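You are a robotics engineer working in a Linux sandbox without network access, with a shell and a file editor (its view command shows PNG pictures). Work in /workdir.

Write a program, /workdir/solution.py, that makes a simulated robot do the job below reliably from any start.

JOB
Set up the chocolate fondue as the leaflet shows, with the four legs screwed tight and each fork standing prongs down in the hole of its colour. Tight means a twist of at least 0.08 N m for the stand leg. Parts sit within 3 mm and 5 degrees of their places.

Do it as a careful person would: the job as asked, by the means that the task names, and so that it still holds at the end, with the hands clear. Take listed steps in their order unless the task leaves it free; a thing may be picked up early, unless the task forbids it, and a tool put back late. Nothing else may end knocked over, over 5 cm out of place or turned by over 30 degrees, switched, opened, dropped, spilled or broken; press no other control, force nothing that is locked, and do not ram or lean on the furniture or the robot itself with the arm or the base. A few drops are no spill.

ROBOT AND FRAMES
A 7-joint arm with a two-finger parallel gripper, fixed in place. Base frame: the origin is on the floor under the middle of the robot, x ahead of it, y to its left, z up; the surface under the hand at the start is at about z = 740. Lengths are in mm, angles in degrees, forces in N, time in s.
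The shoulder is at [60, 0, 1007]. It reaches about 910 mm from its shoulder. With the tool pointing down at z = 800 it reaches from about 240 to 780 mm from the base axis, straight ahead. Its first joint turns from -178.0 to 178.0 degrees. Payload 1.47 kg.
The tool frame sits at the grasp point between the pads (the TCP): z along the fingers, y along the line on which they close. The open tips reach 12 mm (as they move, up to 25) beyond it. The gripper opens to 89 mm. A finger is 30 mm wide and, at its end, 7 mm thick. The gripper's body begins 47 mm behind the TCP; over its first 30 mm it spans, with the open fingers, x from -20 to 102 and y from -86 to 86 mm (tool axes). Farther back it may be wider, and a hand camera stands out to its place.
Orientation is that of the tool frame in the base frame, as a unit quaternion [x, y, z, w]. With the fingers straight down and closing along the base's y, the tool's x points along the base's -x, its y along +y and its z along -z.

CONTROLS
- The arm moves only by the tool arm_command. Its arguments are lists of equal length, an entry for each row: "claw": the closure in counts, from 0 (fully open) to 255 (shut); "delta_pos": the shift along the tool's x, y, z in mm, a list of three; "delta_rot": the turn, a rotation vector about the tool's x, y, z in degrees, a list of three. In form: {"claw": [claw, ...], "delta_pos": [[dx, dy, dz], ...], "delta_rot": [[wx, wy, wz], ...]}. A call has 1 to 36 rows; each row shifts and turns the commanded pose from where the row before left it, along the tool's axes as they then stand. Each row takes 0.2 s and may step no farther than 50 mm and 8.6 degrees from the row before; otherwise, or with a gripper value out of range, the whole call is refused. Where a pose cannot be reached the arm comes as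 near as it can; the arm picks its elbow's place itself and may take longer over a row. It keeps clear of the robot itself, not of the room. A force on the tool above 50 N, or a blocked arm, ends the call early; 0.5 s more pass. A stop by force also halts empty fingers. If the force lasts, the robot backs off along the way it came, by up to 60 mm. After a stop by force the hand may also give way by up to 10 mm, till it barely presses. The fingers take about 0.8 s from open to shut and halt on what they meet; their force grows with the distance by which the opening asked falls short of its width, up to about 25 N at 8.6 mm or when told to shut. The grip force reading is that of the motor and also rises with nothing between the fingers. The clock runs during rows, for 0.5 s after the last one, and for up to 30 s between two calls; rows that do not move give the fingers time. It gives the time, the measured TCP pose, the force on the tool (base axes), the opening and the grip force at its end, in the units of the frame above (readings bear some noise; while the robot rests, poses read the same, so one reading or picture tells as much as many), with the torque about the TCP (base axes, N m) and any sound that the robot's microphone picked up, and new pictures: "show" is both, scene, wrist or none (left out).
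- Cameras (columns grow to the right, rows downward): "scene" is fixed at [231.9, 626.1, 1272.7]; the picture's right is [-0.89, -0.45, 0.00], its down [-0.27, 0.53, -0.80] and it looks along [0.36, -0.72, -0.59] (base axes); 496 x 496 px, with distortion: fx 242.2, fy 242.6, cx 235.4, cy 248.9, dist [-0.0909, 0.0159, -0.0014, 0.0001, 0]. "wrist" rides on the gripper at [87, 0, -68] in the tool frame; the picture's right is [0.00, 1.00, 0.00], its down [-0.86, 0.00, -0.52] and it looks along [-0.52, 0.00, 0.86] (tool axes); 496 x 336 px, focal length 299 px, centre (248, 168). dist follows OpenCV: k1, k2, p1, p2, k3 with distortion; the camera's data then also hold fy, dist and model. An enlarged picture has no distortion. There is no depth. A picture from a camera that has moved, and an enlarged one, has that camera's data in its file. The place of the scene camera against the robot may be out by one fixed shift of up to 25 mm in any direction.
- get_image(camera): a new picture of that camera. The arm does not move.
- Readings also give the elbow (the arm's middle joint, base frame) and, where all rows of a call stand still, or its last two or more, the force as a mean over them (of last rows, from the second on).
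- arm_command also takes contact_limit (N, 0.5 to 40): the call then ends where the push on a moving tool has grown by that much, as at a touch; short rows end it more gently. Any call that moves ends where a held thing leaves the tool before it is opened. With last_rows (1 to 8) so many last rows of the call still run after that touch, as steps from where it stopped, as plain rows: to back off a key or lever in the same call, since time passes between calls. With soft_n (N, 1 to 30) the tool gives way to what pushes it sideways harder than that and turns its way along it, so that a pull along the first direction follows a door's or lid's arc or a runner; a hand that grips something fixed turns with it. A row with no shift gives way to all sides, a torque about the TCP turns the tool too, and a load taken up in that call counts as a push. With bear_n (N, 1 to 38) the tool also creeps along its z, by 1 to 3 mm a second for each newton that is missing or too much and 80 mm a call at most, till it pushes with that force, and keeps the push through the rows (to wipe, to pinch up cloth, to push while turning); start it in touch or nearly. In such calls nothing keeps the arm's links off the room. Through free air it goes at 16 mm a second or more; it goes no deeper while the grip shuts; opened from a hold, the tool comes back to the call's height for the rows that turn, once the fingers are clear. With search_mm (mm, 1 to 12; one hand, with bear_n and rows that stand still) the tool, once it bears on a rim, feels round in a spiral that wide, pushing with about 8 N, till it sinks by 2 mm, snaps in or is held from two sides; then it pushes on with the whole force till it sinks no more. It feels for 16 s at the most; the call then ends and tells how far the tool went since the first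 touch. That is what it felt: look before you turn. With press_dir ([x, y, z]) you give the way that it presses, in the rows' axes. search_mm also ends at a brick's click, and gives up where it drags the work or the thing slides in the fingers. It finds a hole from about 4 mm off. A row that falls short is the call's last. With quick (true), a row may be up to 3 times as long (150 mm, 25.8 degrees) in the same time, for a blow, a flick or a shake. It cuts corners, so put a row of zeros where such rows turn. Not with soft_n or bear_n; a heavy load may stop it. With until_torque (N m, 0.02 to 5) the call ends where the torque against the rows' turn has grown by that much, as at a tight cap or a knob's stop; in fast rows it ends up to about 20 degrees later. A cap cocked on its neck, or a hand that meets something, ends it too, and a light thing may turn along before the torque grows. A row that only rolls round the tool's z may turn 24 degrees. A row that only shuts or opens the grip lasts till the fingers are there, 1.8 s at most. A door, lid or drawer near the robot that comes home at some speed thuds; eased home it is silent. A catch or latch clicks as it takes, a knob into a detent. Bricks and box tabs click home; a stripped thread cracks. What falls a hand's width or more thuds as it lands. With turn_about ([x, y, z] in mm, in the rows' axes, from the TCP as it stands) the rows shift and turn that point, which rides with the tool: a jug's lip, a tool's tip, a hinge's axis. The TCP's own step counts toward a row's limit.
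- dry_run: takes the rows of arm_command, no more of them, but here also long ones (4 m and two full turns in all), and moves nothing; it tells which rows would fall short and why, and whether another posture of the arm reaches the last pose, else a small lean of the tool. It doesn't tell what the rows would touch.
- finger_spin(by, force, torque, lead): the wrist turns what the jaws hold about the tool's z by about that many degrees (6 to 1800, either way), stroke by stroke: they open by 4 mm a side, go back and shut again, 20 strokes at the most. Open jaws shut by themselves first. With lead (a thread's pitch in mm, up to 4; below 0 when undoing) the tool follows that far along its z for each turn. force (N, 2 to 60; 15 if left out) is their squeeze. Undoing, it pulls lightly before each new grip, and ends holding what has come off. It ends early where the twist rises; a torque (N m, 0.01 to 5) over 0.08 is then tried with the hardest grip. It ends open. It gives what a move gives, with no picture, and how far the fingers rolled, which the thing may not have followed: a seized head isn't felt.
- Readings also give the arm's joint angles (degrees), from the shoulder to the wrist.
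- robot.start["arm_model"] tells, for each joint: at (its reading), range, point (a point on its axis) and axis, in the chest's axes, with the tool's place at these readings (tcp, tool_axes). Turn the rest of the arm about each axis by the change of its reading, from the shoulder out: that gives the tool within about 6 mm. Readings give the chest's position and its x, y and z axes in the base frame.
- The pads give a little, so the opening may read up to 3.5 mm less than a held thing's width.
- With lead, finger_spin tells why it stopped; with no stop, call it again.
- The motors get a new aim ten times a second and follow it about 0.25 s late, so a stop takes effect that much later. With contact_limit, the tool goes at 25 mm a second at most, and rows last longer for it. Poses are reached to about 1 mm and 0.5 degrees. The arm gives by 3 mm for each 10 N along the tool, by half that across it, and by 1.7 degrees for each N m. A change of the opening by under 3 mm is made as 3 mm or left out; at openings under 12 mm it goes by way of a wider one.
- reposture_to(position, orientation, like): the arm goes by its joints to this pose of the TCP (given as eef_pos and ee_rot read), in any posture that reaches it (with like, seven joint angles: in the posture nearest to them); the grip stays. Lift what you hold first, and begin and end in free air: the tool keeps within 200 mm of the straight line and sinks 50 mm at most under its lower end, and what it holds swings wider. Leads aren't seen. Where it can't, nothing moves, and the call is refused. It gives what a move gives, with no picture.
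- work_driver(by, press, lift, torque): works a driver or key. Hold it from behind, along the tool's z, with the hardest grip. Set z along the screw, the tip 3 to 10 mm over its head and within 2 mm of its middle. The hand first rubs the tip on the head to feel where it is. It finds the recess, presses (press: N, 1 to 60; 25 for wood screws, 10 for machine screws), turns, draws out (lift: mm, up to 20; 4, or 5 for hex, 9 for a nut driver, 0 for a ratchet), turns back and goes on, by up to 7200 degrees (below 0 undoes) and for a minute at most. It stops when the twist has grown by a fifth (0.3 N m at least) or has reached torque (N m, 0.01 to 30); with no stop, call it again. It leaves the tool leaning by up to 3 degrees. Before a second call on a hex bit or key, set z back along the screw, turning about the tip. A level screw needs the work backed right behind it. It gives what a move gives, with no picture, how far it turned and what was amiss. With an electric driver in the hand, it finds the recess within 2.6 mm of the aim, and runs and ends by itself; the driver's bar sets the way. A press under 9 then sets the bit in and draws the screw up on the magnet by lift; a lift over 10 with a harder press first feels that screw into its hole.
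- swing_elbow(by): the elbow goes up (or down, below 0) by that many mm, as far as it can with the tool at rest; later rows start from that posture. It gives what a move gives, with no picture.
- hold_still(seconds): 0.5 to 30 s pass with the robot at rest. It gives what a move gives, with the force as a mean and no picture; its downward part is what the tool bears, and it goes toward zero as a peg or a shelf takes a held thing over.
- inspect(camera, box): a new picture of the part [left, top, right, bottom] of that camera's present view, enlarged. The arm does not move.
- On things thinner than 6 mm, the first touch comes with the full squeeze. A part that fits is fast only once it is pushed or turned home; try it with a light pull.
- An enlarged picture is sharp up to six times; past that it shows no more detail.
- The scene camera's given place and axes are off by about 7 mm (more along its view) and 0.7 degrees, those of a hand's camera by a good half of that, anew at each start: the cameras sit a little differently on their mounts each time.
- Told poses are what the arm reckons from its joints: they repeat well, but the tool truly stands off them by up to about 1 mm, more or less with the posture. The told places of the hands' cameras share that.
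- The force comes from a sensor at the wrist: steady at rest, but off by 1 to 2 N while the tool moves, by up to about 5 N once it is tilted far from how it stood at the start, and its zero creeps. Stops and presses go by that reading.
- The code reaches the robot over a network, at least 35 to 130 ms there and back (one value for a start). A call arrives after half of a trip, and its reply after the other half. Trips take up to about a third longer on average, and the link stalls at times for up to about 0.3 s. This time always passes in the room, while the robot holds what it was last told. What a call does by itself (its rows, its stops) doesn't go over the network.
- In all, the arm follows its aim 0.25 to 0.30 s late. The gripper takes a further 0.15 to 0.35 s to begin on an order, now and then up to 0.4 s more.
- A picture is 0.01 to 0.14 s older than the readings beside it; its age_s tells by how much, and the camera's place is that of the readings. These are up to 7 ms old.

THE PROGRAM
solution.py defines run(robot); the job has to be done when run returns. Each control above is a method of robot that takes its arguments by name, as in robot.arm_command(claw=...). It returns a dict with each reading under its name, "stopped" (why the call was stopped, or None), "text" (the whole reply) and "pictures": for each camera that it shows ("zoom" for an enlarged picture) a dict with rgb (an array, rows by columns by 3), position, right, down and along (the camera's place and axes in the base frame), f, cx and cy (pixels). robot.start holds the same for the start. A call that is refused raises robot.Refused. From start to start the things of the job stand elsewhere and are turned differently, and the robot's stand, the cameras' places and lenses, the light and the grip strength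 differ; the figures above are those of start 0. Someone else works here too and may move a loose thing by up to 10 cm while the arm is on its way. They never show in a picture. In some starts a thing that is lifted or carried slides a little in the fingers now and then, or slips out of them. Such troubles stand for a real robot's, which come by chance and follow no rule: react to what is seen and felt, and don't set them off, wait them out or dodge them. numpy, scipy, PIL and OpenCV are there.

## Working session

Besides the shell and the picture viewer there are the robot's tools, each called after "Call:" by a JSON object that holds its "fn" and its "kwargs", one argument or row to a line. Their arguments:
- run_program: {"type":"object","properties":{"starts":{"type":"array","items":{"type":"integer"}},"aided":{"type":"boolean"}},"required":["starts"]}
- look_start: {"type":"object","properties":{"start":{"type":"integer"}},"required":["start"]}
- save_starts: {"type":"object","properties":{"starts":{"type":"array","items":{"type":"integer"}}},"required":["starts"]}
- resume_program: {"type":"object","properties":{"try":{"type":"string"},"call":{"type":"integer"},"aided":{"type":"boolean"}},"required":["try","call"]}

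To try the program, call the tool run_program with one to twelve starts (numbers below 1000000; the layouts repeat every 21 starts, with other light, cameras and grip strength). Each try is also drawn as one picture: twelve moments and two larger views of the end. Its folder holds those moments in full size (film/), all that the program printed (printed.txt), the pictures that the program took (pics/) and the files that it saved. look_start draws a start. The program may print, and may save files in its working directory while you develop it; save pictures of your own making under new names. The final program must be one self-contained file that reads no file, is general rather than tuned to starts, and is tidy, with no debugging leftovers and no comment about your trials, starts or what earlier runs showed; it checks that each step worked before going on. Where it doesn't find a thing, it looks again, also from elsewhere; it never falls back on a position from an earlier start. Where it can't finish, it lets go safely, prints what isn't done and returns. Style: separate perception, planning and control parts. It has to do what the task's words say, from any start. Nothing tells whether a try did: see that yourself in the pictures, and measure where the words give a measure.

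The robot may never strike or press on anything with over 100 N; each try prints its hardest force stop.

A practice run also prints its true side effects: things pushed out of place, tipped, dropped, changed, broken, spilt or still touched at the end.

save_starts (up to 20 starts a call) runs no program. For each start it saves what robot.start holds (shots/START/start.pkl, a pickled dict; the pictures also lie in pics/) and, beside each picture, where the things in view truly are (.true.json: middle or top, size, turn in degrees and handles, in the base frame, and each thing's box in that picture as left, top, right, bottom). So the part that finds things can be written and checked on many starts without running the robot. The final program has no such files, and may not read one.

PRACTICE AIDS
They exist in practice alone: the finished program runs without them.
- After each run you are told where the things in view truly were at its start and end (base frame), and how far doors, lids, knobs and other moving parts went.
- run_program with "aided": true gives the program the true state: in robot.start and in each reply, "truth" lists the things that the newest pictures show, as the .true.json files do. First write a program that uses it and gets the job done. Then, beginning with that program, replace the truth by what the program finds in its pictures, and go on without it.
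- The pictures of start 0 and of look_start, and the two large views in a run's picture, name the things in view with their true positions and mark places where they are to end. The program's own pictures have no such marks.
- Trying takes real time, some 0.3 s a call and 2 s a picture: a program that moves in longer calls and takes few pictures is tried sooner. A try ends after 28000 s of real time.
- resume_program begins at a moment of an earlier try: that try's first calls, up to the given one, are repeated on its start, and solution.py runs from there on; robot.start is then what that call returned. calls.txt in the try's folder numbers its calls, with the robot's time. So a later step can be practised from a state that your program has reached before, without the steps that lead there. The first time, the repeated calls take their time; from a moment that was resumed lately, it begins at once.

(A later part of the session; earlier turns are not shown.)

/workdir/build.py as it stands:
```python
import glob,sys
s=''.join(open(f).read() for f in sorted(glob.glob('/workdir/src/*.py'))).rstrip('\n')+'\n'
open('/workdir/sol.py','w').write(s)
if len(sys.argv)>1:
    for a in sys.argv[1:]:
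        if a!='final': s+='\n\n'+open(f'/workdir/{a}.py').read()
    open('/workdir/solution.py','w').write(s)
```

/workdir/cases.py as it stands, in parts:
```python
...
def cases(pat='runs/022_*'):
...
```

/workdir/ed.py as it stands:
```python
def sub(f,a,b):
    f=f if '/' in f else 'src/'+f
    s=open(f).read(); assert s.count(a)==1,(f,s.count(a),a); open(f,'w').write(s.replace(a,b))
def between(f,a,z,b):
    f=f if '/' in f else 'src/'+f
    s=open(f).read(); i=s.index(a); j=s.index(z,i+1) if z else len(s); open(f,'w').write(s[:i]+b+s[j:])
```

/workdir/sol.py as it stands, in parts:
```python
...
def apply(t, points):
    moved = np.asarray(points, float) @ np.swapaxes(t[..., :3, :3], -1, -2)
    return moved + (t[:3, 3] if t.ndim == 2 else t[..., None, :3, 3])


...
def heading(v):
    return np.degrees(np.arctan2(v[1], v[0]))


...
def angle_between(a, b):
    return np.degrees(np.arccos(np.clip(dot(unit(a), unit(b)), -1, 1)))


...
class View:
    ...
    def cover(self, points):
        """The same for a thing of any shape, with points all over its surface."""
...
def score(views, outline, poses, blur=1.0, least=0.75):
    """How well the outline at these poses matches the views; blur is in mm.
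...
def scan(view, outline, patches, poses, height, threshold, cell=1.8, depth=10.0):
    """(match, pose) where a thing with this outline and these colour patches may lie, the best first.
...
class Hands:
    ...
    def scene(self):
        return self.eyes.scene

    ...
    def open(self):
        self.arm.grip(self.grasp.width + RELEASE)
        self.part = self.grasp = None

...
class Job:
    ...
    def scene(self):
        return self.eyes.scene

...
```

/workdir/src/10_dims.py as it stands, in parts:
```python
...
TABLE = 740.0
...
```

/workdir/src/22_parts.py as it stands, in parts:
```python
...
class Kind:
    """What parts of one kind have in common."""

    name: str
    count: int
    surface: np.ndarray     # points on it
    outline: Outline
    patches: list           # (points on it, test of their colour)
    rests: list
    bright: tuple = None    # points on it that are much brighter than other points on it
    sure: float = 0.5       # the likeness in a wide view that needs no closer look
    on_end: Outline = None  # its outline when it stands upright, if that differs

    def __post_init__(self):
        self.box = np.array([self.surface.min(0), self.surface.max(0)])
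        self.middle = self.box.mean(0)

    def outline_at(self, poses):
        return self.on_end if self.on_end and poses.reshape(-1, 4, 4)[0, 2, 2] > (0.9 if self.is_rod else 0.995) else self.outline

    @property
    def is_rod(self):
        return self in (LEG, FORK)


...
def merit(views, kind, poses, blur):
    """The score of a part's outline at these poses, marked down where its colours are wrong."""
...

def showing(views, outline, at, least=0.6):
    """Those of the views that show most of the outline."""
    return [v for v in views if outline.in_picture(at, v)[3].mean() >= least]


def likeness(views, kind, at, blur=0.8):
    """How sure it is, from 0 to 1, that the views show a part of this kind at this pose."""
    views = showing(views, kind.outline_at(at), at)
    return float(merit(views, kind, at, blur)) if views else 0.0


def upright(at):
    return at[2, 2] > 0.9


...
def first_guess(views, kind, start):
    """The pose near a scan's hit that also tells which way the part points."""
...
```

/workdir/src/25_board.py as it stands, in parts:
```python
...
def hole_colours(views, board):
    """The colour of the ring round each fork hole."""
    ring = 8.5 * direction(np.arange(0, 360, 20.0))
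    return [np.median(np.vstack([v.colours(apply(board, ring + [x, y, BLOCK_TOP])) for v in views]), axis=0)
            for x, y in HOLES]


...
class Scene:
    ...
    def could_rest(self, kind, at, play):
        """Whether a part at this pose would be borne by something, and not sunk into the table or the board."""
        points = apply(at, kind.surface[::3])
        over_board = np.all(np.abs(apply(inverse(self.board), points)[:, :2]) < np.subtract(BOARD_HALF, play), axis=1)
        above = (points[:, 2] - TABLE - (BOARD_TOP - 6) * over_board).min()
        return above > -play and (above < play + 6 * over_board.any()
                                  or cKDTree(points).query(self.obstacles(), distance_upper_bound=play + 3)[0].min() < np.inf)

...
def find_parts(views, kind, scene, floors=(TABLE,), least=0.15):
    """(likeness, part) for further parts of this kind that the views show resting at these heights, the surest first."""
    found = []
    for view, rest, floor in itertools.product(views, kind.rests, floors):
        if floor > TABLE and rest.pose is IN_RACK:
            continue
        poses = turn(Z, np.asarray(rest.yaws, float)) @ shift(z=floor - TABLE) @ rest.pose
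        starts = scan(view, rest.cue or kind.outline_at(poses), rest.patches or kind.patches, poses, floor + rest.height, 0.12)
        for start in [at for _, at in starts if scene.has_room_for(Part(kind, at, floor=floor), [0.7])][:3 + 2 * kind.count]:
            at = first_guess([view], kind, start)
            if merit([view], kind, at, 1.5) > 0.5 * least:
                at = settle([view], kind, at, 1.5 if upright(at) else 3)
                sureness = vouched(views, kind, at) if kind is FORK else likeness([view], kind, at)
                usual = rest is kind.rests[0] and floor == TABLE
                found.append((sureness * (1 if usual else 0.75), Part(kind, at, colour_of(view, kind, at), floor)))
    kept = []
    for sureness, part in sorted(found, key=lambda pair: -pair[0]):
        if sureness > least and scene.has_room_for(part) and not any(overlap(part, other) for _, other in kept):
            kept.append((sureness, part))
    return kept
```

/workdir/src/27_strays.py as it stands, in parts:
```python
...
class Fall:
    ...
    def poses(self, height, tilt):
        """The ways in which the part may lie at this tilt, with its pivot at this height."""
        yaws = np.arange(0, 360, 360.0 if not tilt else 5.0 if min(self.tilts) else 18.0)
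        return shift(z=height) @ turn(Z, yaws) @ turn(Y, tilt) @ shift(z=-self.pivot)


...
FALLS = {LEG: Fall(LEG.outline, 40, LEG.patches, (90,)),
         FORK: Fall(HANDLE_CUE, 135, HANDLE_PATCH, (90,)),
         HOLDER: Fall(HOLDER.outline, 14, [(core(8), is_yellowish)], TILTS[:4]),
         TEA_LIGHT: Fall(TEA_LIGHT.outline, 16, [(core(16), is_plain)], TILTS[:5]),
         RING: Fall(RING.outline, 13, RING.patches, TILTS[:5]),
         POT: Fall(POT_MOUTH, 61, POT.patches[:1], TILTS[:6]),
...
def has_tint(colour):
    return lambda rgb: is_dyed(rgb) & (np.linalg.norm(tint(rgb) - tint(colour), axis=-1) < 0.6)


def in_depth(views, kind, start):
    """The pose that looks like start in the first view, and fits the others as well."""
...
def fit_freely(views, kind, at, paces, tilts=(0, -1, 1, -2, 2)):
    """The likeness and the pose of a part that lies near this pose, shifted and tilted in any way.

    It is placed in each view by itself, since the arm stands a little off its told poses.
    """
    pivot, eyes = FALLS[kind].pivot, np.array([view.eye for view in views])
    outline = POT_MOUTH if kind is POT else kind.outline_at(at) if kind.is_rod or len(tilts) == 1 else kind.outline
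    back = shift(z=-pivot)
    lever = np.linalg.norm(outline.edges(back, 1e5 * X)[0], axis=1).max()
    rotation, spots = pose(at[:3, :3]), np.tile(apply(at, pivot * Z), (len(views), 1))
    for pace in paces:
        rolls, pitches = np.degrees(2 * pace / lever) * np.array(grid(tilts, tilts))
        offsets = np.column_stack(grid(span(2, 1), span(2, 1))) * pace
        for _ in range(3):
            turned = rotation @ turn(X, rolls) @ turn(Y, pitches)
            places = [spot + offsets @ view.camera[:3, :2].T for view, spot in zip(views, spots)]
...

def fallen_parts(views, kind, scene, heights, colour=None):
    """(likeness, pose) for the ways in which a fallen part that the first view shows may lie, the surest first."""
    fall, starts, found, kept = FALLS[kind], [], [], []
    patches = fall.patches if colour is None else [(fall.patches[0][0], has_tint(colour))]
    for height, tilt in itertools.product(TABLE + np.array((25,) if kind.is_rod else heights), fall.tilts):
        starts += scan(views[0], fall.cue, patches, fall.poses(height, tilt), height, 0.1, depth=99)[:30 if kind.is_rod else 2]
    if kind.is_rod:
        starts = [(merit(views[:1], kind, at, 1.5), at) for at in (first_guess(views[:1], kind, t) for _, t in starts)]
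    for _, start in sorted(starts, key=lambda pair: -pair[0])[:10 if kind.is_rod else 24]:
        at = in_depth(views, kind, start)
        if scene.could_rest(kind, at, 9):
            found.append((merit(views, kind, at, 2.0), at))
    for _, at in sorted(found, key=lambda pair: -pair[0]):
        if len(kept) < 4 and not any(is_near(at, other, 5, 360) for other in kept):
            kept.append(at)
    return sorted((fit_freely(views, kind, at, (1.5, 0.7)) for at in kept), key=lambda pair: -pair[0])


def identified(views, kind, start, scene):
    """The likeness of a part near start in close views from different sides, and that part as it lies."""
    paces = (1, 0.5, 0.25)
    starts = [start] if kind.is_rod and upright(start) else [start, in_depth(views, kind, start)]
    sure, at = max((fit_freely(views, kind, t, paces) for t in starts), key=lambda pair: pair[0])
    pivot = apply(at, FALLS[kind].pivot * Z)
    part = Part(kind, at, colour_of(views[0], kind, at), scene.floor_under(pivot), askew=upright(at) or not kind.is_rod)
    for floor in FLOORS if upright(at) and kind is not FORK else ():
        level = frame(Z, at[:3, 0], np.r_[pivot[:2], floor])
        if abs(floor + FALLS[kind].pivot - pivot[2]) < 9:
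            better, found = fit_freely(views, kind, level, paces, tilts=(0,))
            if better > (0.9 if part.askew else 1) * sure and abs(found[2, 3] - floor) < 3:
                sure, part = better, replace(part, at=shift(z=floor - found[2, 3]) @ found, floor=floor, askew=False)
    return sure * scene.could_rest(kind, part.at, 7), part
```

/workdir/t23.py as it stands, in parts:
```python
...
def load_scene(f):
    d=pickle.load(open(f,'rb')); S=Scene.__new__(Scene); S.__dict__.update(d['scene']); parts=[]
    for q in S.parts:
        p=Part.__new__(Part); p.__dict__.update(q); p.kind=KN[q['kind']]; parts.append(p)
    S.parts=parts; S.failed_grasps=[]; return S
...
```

View /workdir/v/a.png

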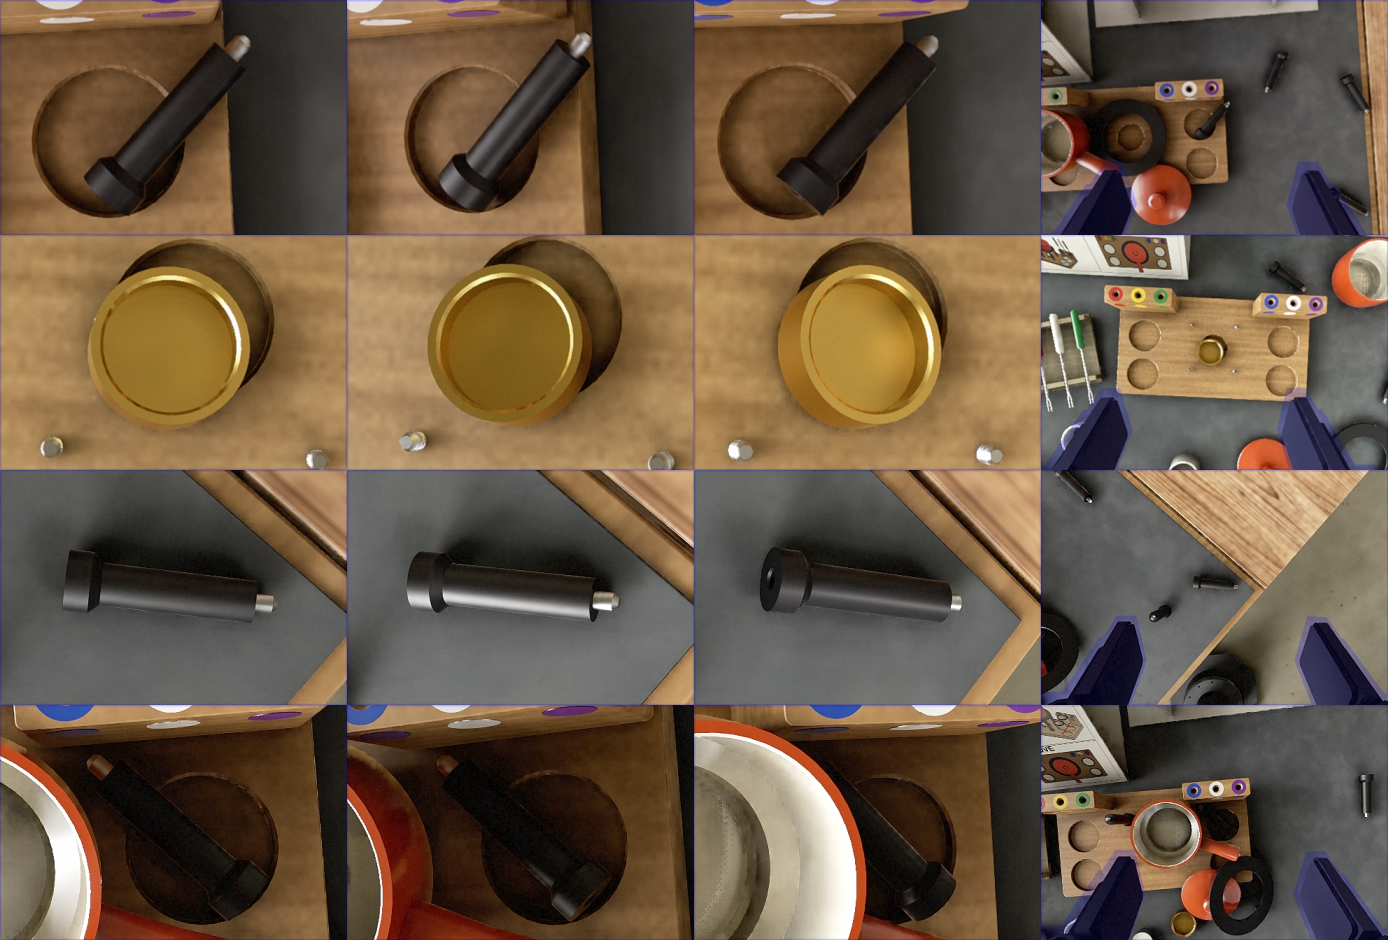

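```bash
cd /workdir && python3 - <<'E'
from ed import *
s=open('t41.py').read()
i=s.index('        have=[p'); j=s.index('    else:\n      for v')
s=s[:i]+"""        colour=S.hole_colours[{'127:89':0,'127:681':3,'130:132':0,'130:452':3,'130:794':4,'133:121':0,'133:217':3,'133:278':3,'133:489':4,'133:758':5,'133:809':5,'136:292':3,'136:471':4,'136:569':5,'136:738':1,'136:796':1}[c['id']]]
"""+s[j:]
s=s.replace("[:3]]","[:4]]")
open('t41.py','w').write(s)
E
(python3 t41.py "fork,leg,lid,tea light holder" > v/o1.txt; O=v/c.png python3 t41.py "pot" >> v/o1.txt ) & O=v/b.png python3 t41.py "dish" > v/o2.txt; wait; cat v/o1.txt v/o2.txt | cut -c1-90
```

```text
127:89 fork 2+0s MISS []
127:681 fork 1+1s #0 0.63/0.00 z0.65 t106/107 low  5 fl9  [-0.7  1.5 -1.6]
128:88 lid 7+1s #0 0.63/0.00 z0.78 t  9/9 low 17 fl22 A [ 0.  -0.6  1.1]
128:142 lid 7+1s #0 0.64/0.00 z0.79 t  9/9 low 17 fl22 A [-0.4 -0.   1.4]
128:404 leg 3+1s #0 0.43/0.08 z0.51 t 92/None low  0 fl0  
128:496 leg 3+0s MISS ['0.35', '0.34', '0.30', '0.22']
128:603 leg 2+1s #0 0.43/0.07 z0.65 t 91/None low  0 fl0  
128:779 leg 3+0s MISS ['0.45', '0.14', '0.13', '0.11']
128:1121 leg 3+1s #0 0.41/0.16 z0.54 t 91/None low -1 fl0  
128:1243 leg 4+0s MISS ['0.08', '0.07', '0.04', '0.02']
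129:87 holder 4+1s #0 0.61/0.43 z0.74 t  0/0 low  0 fl0  [ 0.2 -0.3 -0.2]
129:141 holder 4+1s #0 0.63/0.24 z0.75 t  0/0 low  0 fl0  [ 0.1 -0.4 -0.2]
130:132 fork 2+1s #0 0.52/0.00 z0.49 t 98/98 low  9 fl9  [2.1 0.8 1.6]
130:452 fork 2+1s #0 0.45/0.00 z0.51 t 89/90 low  0 fl0  [ 0.2 -0.5 -0.9]
130:794 fork 3+1s #0 0.69/0.06 z0.74 t 90/90 low  0 fl0  [-1.  -0.4  0.5]
131:130 lid 12+1s #0 0.65/0.00 z0.83 t  6/6 low 16 fl21 A [-0.5 -0.3  0.2]
131:985 leg 4+0s MISS ['0.16', '0.14', '0.13', '0.08']
131:1212 leg 4+1s #0 0.31/0.17 z0.64 t 87/None low 16 fl21  
131:1277 leg 3+0s MISS ['0.16', '0.12', '0.10', '0.04']
132:89 holder 5+1s #0 0.64/0.31 z0.77 t  0/0 low  0 fl0  [-1.4  0.3 -0.2]
132:144 holder 6+1s #0 0.54/0.00 z0.58 t  0/13 low 16 fl16  [ 0.5 -0.1 -6.2]
133:121 fork 2+0s MISS ['0.58', '0.58']
133:217 fork 2+1s #0 0.54/0.07 z0.52 t 99/100 low  7 fl9  [-0.1  0.3 -0.4]
133:278 fork 3+1s #0 0.49/0.06 z0.56 t108/108 low  6 fl9  [ 0.5  0.3 -0.1]
133:489 fork 4+1s #0 0.63/0.45 z0.67 t 90/90 low  0 fl3  [ 0.9 -0.2  0.9]
133:758 fork 2+1s #0 0.54/0.00 z0.53 t 88/90 low 16 fl9  [ 0.8  1.1 -1.7]
133:809 fork 2+1s #0 0.58/0.00 z0.53 t 99/99 low  7 fl9  [-0.  -0.1 -0.4]
134:92 lid 11+1s #0 0.64/0.00 z0.76 t 25/24 low  1 fl22 A [-0.4  0.6  2.8]
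134:701 leg 3+1s #0 0.14/0.10 z0.15 t 51/None low  3 fl0  
134:799 leg 3+1s #0 0.29/0.22 z0.53 t 92/None low 24 fl22  
134:999 leg 3+0s MISS ['0.19', '0.15', '0.11', '0.07']
134:1268 leg 2+1s #0 0.34/0.19 z0.58 t 92/None low  2 fl0  
135:88 holder 4+1s #0 0.57/0.14 z0.56 t  6/0 low 10 fl22 A [-1.4  0.1 -3. ]
135:203 holder 4+1s #0 0.51/0.17 z0.65 t  0/0 low 22 fl22  [-1.7 -0.1 -0.2]
136:292 fork 1+1s #0 0.61/0.00 z0.65 t 91/90 low 17 fl9  [0.3 1.7 1.4]
136:471 fork 3+1s #0 0.63/0.31 z0.69 t 90/90 low 17 fl9  [-0.4  1.6  0.7]
136:569 fork 1+1s #0 0.47/0.00 z0.59 t108/108 low  5 fl9  [0.5 2.8 0. ]
136:738 fork 3+1s #0 0.63/0.34 z0.70 t 90/89 low 22 fl23  [0.3 1.  0.8]
136:796 fork 3+1s #0 0.61/0.16 z0.68 t 87/87 low 18 fl22  [-0.5  1.4  0.8]
137:623 leg 3+1s #0 0.39/0.17 z0.62 t 95/None low 18 fl22  
137:724 leg 3+0s MISS ['0.33', '0.29', '0.28', '0.27']
137:960 leg 3+0s MISS ['0.18', '0.12', '0.12', '0.08']
137:1034 leg 3+1s #0 0.35/0.20 z0.53 t 86/None low 15 fl22  
137:1098 leg 3+1s #0 0.49/0.18 z0.60 t 92/None low  0 fl0  
127:422 pot 11+3s #0 0.34/0.00 z0.51 t 25/26 low  2 fl0 A [-1.  -1.4  0.9]
128:293 pot 10+2s #0 0.60/0.02 z0.80 t  0/0 low  0 fl0  [-0.2 -0.7  0. ]
128:351 pot 11+2s #0 0.53/0.00 z0.81 t  0/0 low  0 fl0  [-0.2 -0.5  0. ]
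129:491 pot 11+2s #0 0.58/0.00 z0.76 t 22/23 low  0 fl0 A [ 0.2 -1.   0.9]
131:507 pot 13+3s #0 0.60/0.00 z0.78 t  0/19 low  0 fl0  [ -2.1 -12.7  -1. ]
131:577 pot 16+3s #0 0.52/0.00 z0.74 t 22/23 low 18 fl37 A [ 0.9 -0.4 -0.2]
134:359 pot 14+2s #0 0.51/0.20 z0.63 t 57/57 low 23 fl22 A [0.4 0.4 4.4]
137:279 pot 16+2s #0 0.28/0.00 z0.39 t 25/26 low 25 fl22 A [-0.9 -0.   0. ]
129:873 dish 9+1s #0 0.64/0.14 z0.70 t  0/0 low 22 fl22  [ 0.4 -0.1  0. ]
129:964 dish 8+1s #0 0.63/0.18 z0.67 t  0/0 low 16 fl16  [-0.  -0.4  0. ]
129:1025 dish 9+1s #0 0.66/0.19 z0.56 t  0/9 low 16 fl16  [ 0.9  0.6 -4. ]
129:1312 dish 10+0s MISS ['0.22', '0.19', '0.17', '0.05']
132:423 dish 11+1s #0 0.66/0.00 z0.77 t  0/0 low 16 fl16  [-1.6  0.4  0. ]
132:478 dish 13+2s #0 0.65/0.00 z0.77 t  0/0 low 16 fl16  [-1.1 -0.1  0. ]
132:631 dish 13+1s #0 0.64/0.00 z0.78 t  0/0 low 22 fl22  [-0.7 -0.7  0. ]
132:718 dish 12+2s #0 0.47/0.00 z0.58 t 88/90 low  0 fl0 A [-1.8 -0.9 -0.3]
132:859 dish 13+2s #0 0.65/0.48 z0.77 t  0/0 low 16 fl16  [-1.1 -0.3  0. ]
132:1017 dish 12+1s #0 0.58/0.42 z0.84 t 38/38 low -1 fl9 A [-1.1 -0.2  0.6]
132:1077 dish 12+0s MISS ['0.48', '0.48', '0.33', '0.27']
133:545 dish 8+1s #0 0.66/0.00 z0.79 t  0/0 low  0 fl0  [-0.5 -0.2  0. ]
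135:532 dish 9+1s #0 0.51/0.26 z0.62 t  0/0 low 16 fl16  [-3.5 -0.1  0. ]
135:592 dish 10+1s #0 0.54/0.25 z0.58 t  0/6 low 16 fl16  [-1.7  0.9 -3. ]
135:765 dish 11+1s #0 0.57/0.00 z0.60 t 26/25 low 21 fl22 A [-1.7 -0.   0.8]
135:951 dish 7+1s #0 0.64/0.20 z0.72 t  0/0 low  0 fl0  [-1.  -1.2  0. ]
135:1074 dish 9+1s #0 0.62/0.00 z0.77 t 40/38 low  0 fl0 A [-1.4 -0.6  0.4]
135:1183 dish 9+1s #0 0.60/0.23 z0.75 t 34/34 low  0 fl0 A [-1.4 -1.2  0.9]
136:161 dish 9+1s #0 0.61/0.19 z0.66 t  0/0 low  0 fl0  [-0.2  0.5  0. ]
```

```bash
cd /workdir && python3 - <<'E'
from ed import *
between('22_parts.py','    def outline_at(self','    @property\n    def is_rod','''    def outline_at(self, poses):
        return self.on_end if self.on_end and upright(poses.reshape(-1, 4, 4)[0]) else self.outline

''')
sub('27_strays.py','kind.outline_at(at) if kind.is_rod or len(tilts) == 1 else kind.outline\n','kind.outline_at(at)\n')
E
python3 build.py; cat > t43.py <<'E'
from cases import *
c=[c for c in cases() if c['id']==sys.argv[1]][0]; k=c['kind']; S=load_scene(c['state']); W=[kv(f) for f in c['wide'][:4]]; fall=FALLS[k]
for v in W:
    for p in S.parts:
        if p.kind is k: v.cover(p.points)
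for h in (15,45):
  for t in fall.tilts:
    R=scan(W[0],fall.cue,fall.patches,fall.poses(TABLE+h,t),TABLE+h,.05,depth=99)
    for i,(m,a) in enumerate(R):
        if np.linalg.norm((apply(a,k.middle)-c['true'])[:2])<15:
            b=in_depth(W,k,a); print(h,t,i,'%.2f (%.2f)'%(m,R[0][0]),int(heading(a[:3,2])),'->',int(angle_between(b[:3,2],Z)),int(heading(b[:3,2])),(apply(b,k.middle)-c['true']).round(),'%.2f %.2f'%(merit(W,k,b,2.),score(W,k.outline,b,2.)),S.could_rest(k,b,9)); break
E
python3 t43.py 132:1077; python3 t41.py 129:1025,135:592,132:423,135:532,129:964,135:765,129:277,135:340,132:334
```

```text
15 0 1 0.24 (0.30) 0 -> 17 -48 [ -5.   7. -27.] 0.35 0.39 False
15 20 1 0.39 (0.46) -36 -> 14 -36 [ -4.   5. -28.] 0.37 0.40 False
15 32 1 0.39 (0.43) 144 -> 16 -37 [ -5.   5. -25.] 0.37 0.39 False
15 44 0 0.42 (0.42) 162 -> 49 161 [  4.   2. -24.] 0.39 0.39 False
15 56 1 0.42 (0.44) 162 -> 44 162 [  5.   1. -25.] 0.41 0.42 False
15 70 1 0.32 (0.33) 162 -> 22 163 [ -4.   3. -18.] 0.25 0.36 False
15 88 10 0.41 (0.49) -18 -> 14 163 [  7.  -1. -28.] 0.33 0.41 False
45 0 1 0.24 (0.29) 0 -> 5 15 [ 4. -3. -7.] 0.31 0.41 True
45 20 1 0.41 (0.47) -90 -> 19 -90 [-0.  8. -6.] 0.24 0.37 True
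45 32 1 0.37 (0.45) -90 -> 2 -74 [ -0.   5. -13.] 0.20 0.35 True
45 44 1 0.43 (0.51) 162 -> 55 161 [  3.   1. -20.] 0.37 0.37 False
45 56 1 0.39 (0.50) 162 -> 14 163 [-3.  3. -7.] 0.23 0.37 True
45 70 2 0.35 (0.43) -18 -> 70 -18 [-5. -2.  4.] 0.37 0.41 True
45 88 19 0.36 (0.49) -18 -> 28 -18 [-3.  0. -6.] 0.38 0.45 True
129:277  light 6+1s #0 0.69/0.00 z0.79 t 25/24 low 21 fl28 A [ 0.9 -0.2  0.5]
129:964 dish 10+1s #0 0.65/0.18 z0.66 t  0/0 low 16 fl16  [-0.1 -0.5  0. ]
129:1025 dish 10+1s #0 0.63/0.19 z0.68 t 12/9 low 14 fl22 A [-1.   0.4 -0.1]
132:334  light 6+1s #0 0.83/0.01 z0.82 t  0/0 low 22 fl22  [-0.8 -0.3  0. ]
132:423 dish 11+1s #0 0.67/0.00 z0.77 t  0/0 low 16 fl16  [-1.6  0.4  0. ]
135:340  light 5+1s #0 0.79/0.00 z0.80 t  0/0 low  0 fl0  [-1.5 -0.7  0. ]
135:532 dish 11+1s #0 0.52/0.26 z0.61 t  0/0 low 16 fl16  [-3.5 -0.1  0. ]
135:592 dish 12+1s #0 0.60/0.25 z0.59 t  0/6 low 16 fl16  [-1.8  0.9 -3. ]
135:765 dish 12+1s #0 0.57/0.00 z0.60 t 26/25 low 21 fl22 A [-1.7 -0.   0.8]
```

```bash
cd /workdir && python3 - <<'E'
from ed import *
between('27_strays.py','def fallen_parts','def identified','''def fallen_parts(views, kind, scene, heights, colour=None):
    """(likeness, pose) for the ways in which a fallen part that the first view shows may lie, the surest first."""
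    fall, starts, kept = FALLS[kind], [], []
    patches = fall.patches if colour is None else [(fall.patches[0][0], has_tint(colour))]
    for height, tilt in itertools.product(TABLE + np.array((25,) if kind.is_rod else heights), fall.tilts):
        starts += scan(views[0], fall.cue, patches, fall.poses(height, tilt), height, 0.1, depth=99)[:30 if kind.is_rod else 3]
    if kind.is_rod:
        starts = [(merit(views[:1], kind, at, 1.5), at) for at in (first_guess(views[:1], kind, t) for _, t in starts)]
    found = [in_depth(views, kind, start) for _, start in surest(starts)[:10 if kind.is_rod else 40]]
    for _, at in surest((merit(views, kind, at, 1.5), at) for at in found if scene.could_rest(kind, at, 9)):
        if not any(np.linalg.norm(apply(at, kind.box * Z) - apply(other, kind.box * Z), axis=1).max() < 8 for other in kept):
            kept.append(at)
    return surest(fit_freely(views, kind, at, (1.5, 0.7)) for at in kept[:8])


''')
sub('27_strays.py','sure, at = max((fit_freely(views, kind, t, paces) for t in starts), key=lambda pair: pair[0])','sure, at = surest(fit_freely(views, kind, t, paces) for t in starts)[0]')
sub('22_parts.py','def showing(views','''def surest(finds):
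    """(likeness, thing) pairs in falling order."""
    return sorted(finds, key=lambda pair: -pair[0])


def showing(views''')
sub('25_board.py','in sorted(found, key=lambda pair: -pair[0]):','in surest(found):')
E
python3 build.py; python3 t41.py 132:1077,132:718,132:144,137:279,127:422,135:1074,137:960,134:701
```

```text
127:422 pot 18+3s #0 0.34/0.02 z0.51 t 25/26 low  2 fl0 A [-1.  -1.4  0.9]
132:144 holder 6+1s #0 0.54/0.29 z0.58 t  0/13 low 16 fl16  [ 0.5 -0.1 -6.2]
132:718 dish 14+2s #0 0.47/0.28 z0.58 t 88/90 low  0 fl0 A [-1.8 -0.9 -0.3]
132:1077 dish 15+1s #1 0.43/0.47 z0.39 t 70/73 low 16 fl22 A [-1.2 -0.3  1.6]
134:701 leg 4+1s #0 0.14/0.10 z0.15 t 51/None low  3 fl0  
135:1074 dish 14+1s #0 0.62/0.31 z0.76 t 40/38 low  0 fl0 A [-1.4 -0.6  0.7]
137:279 pot 19+2s #0 0.28/0.04 z0.39 t 25/26 low 25 fl22 A [-0.9 -0.   0. ]
137:960 leg 5+1s #0 0.29/0.18 z0.53 t 86/None low 15 fl22  
```

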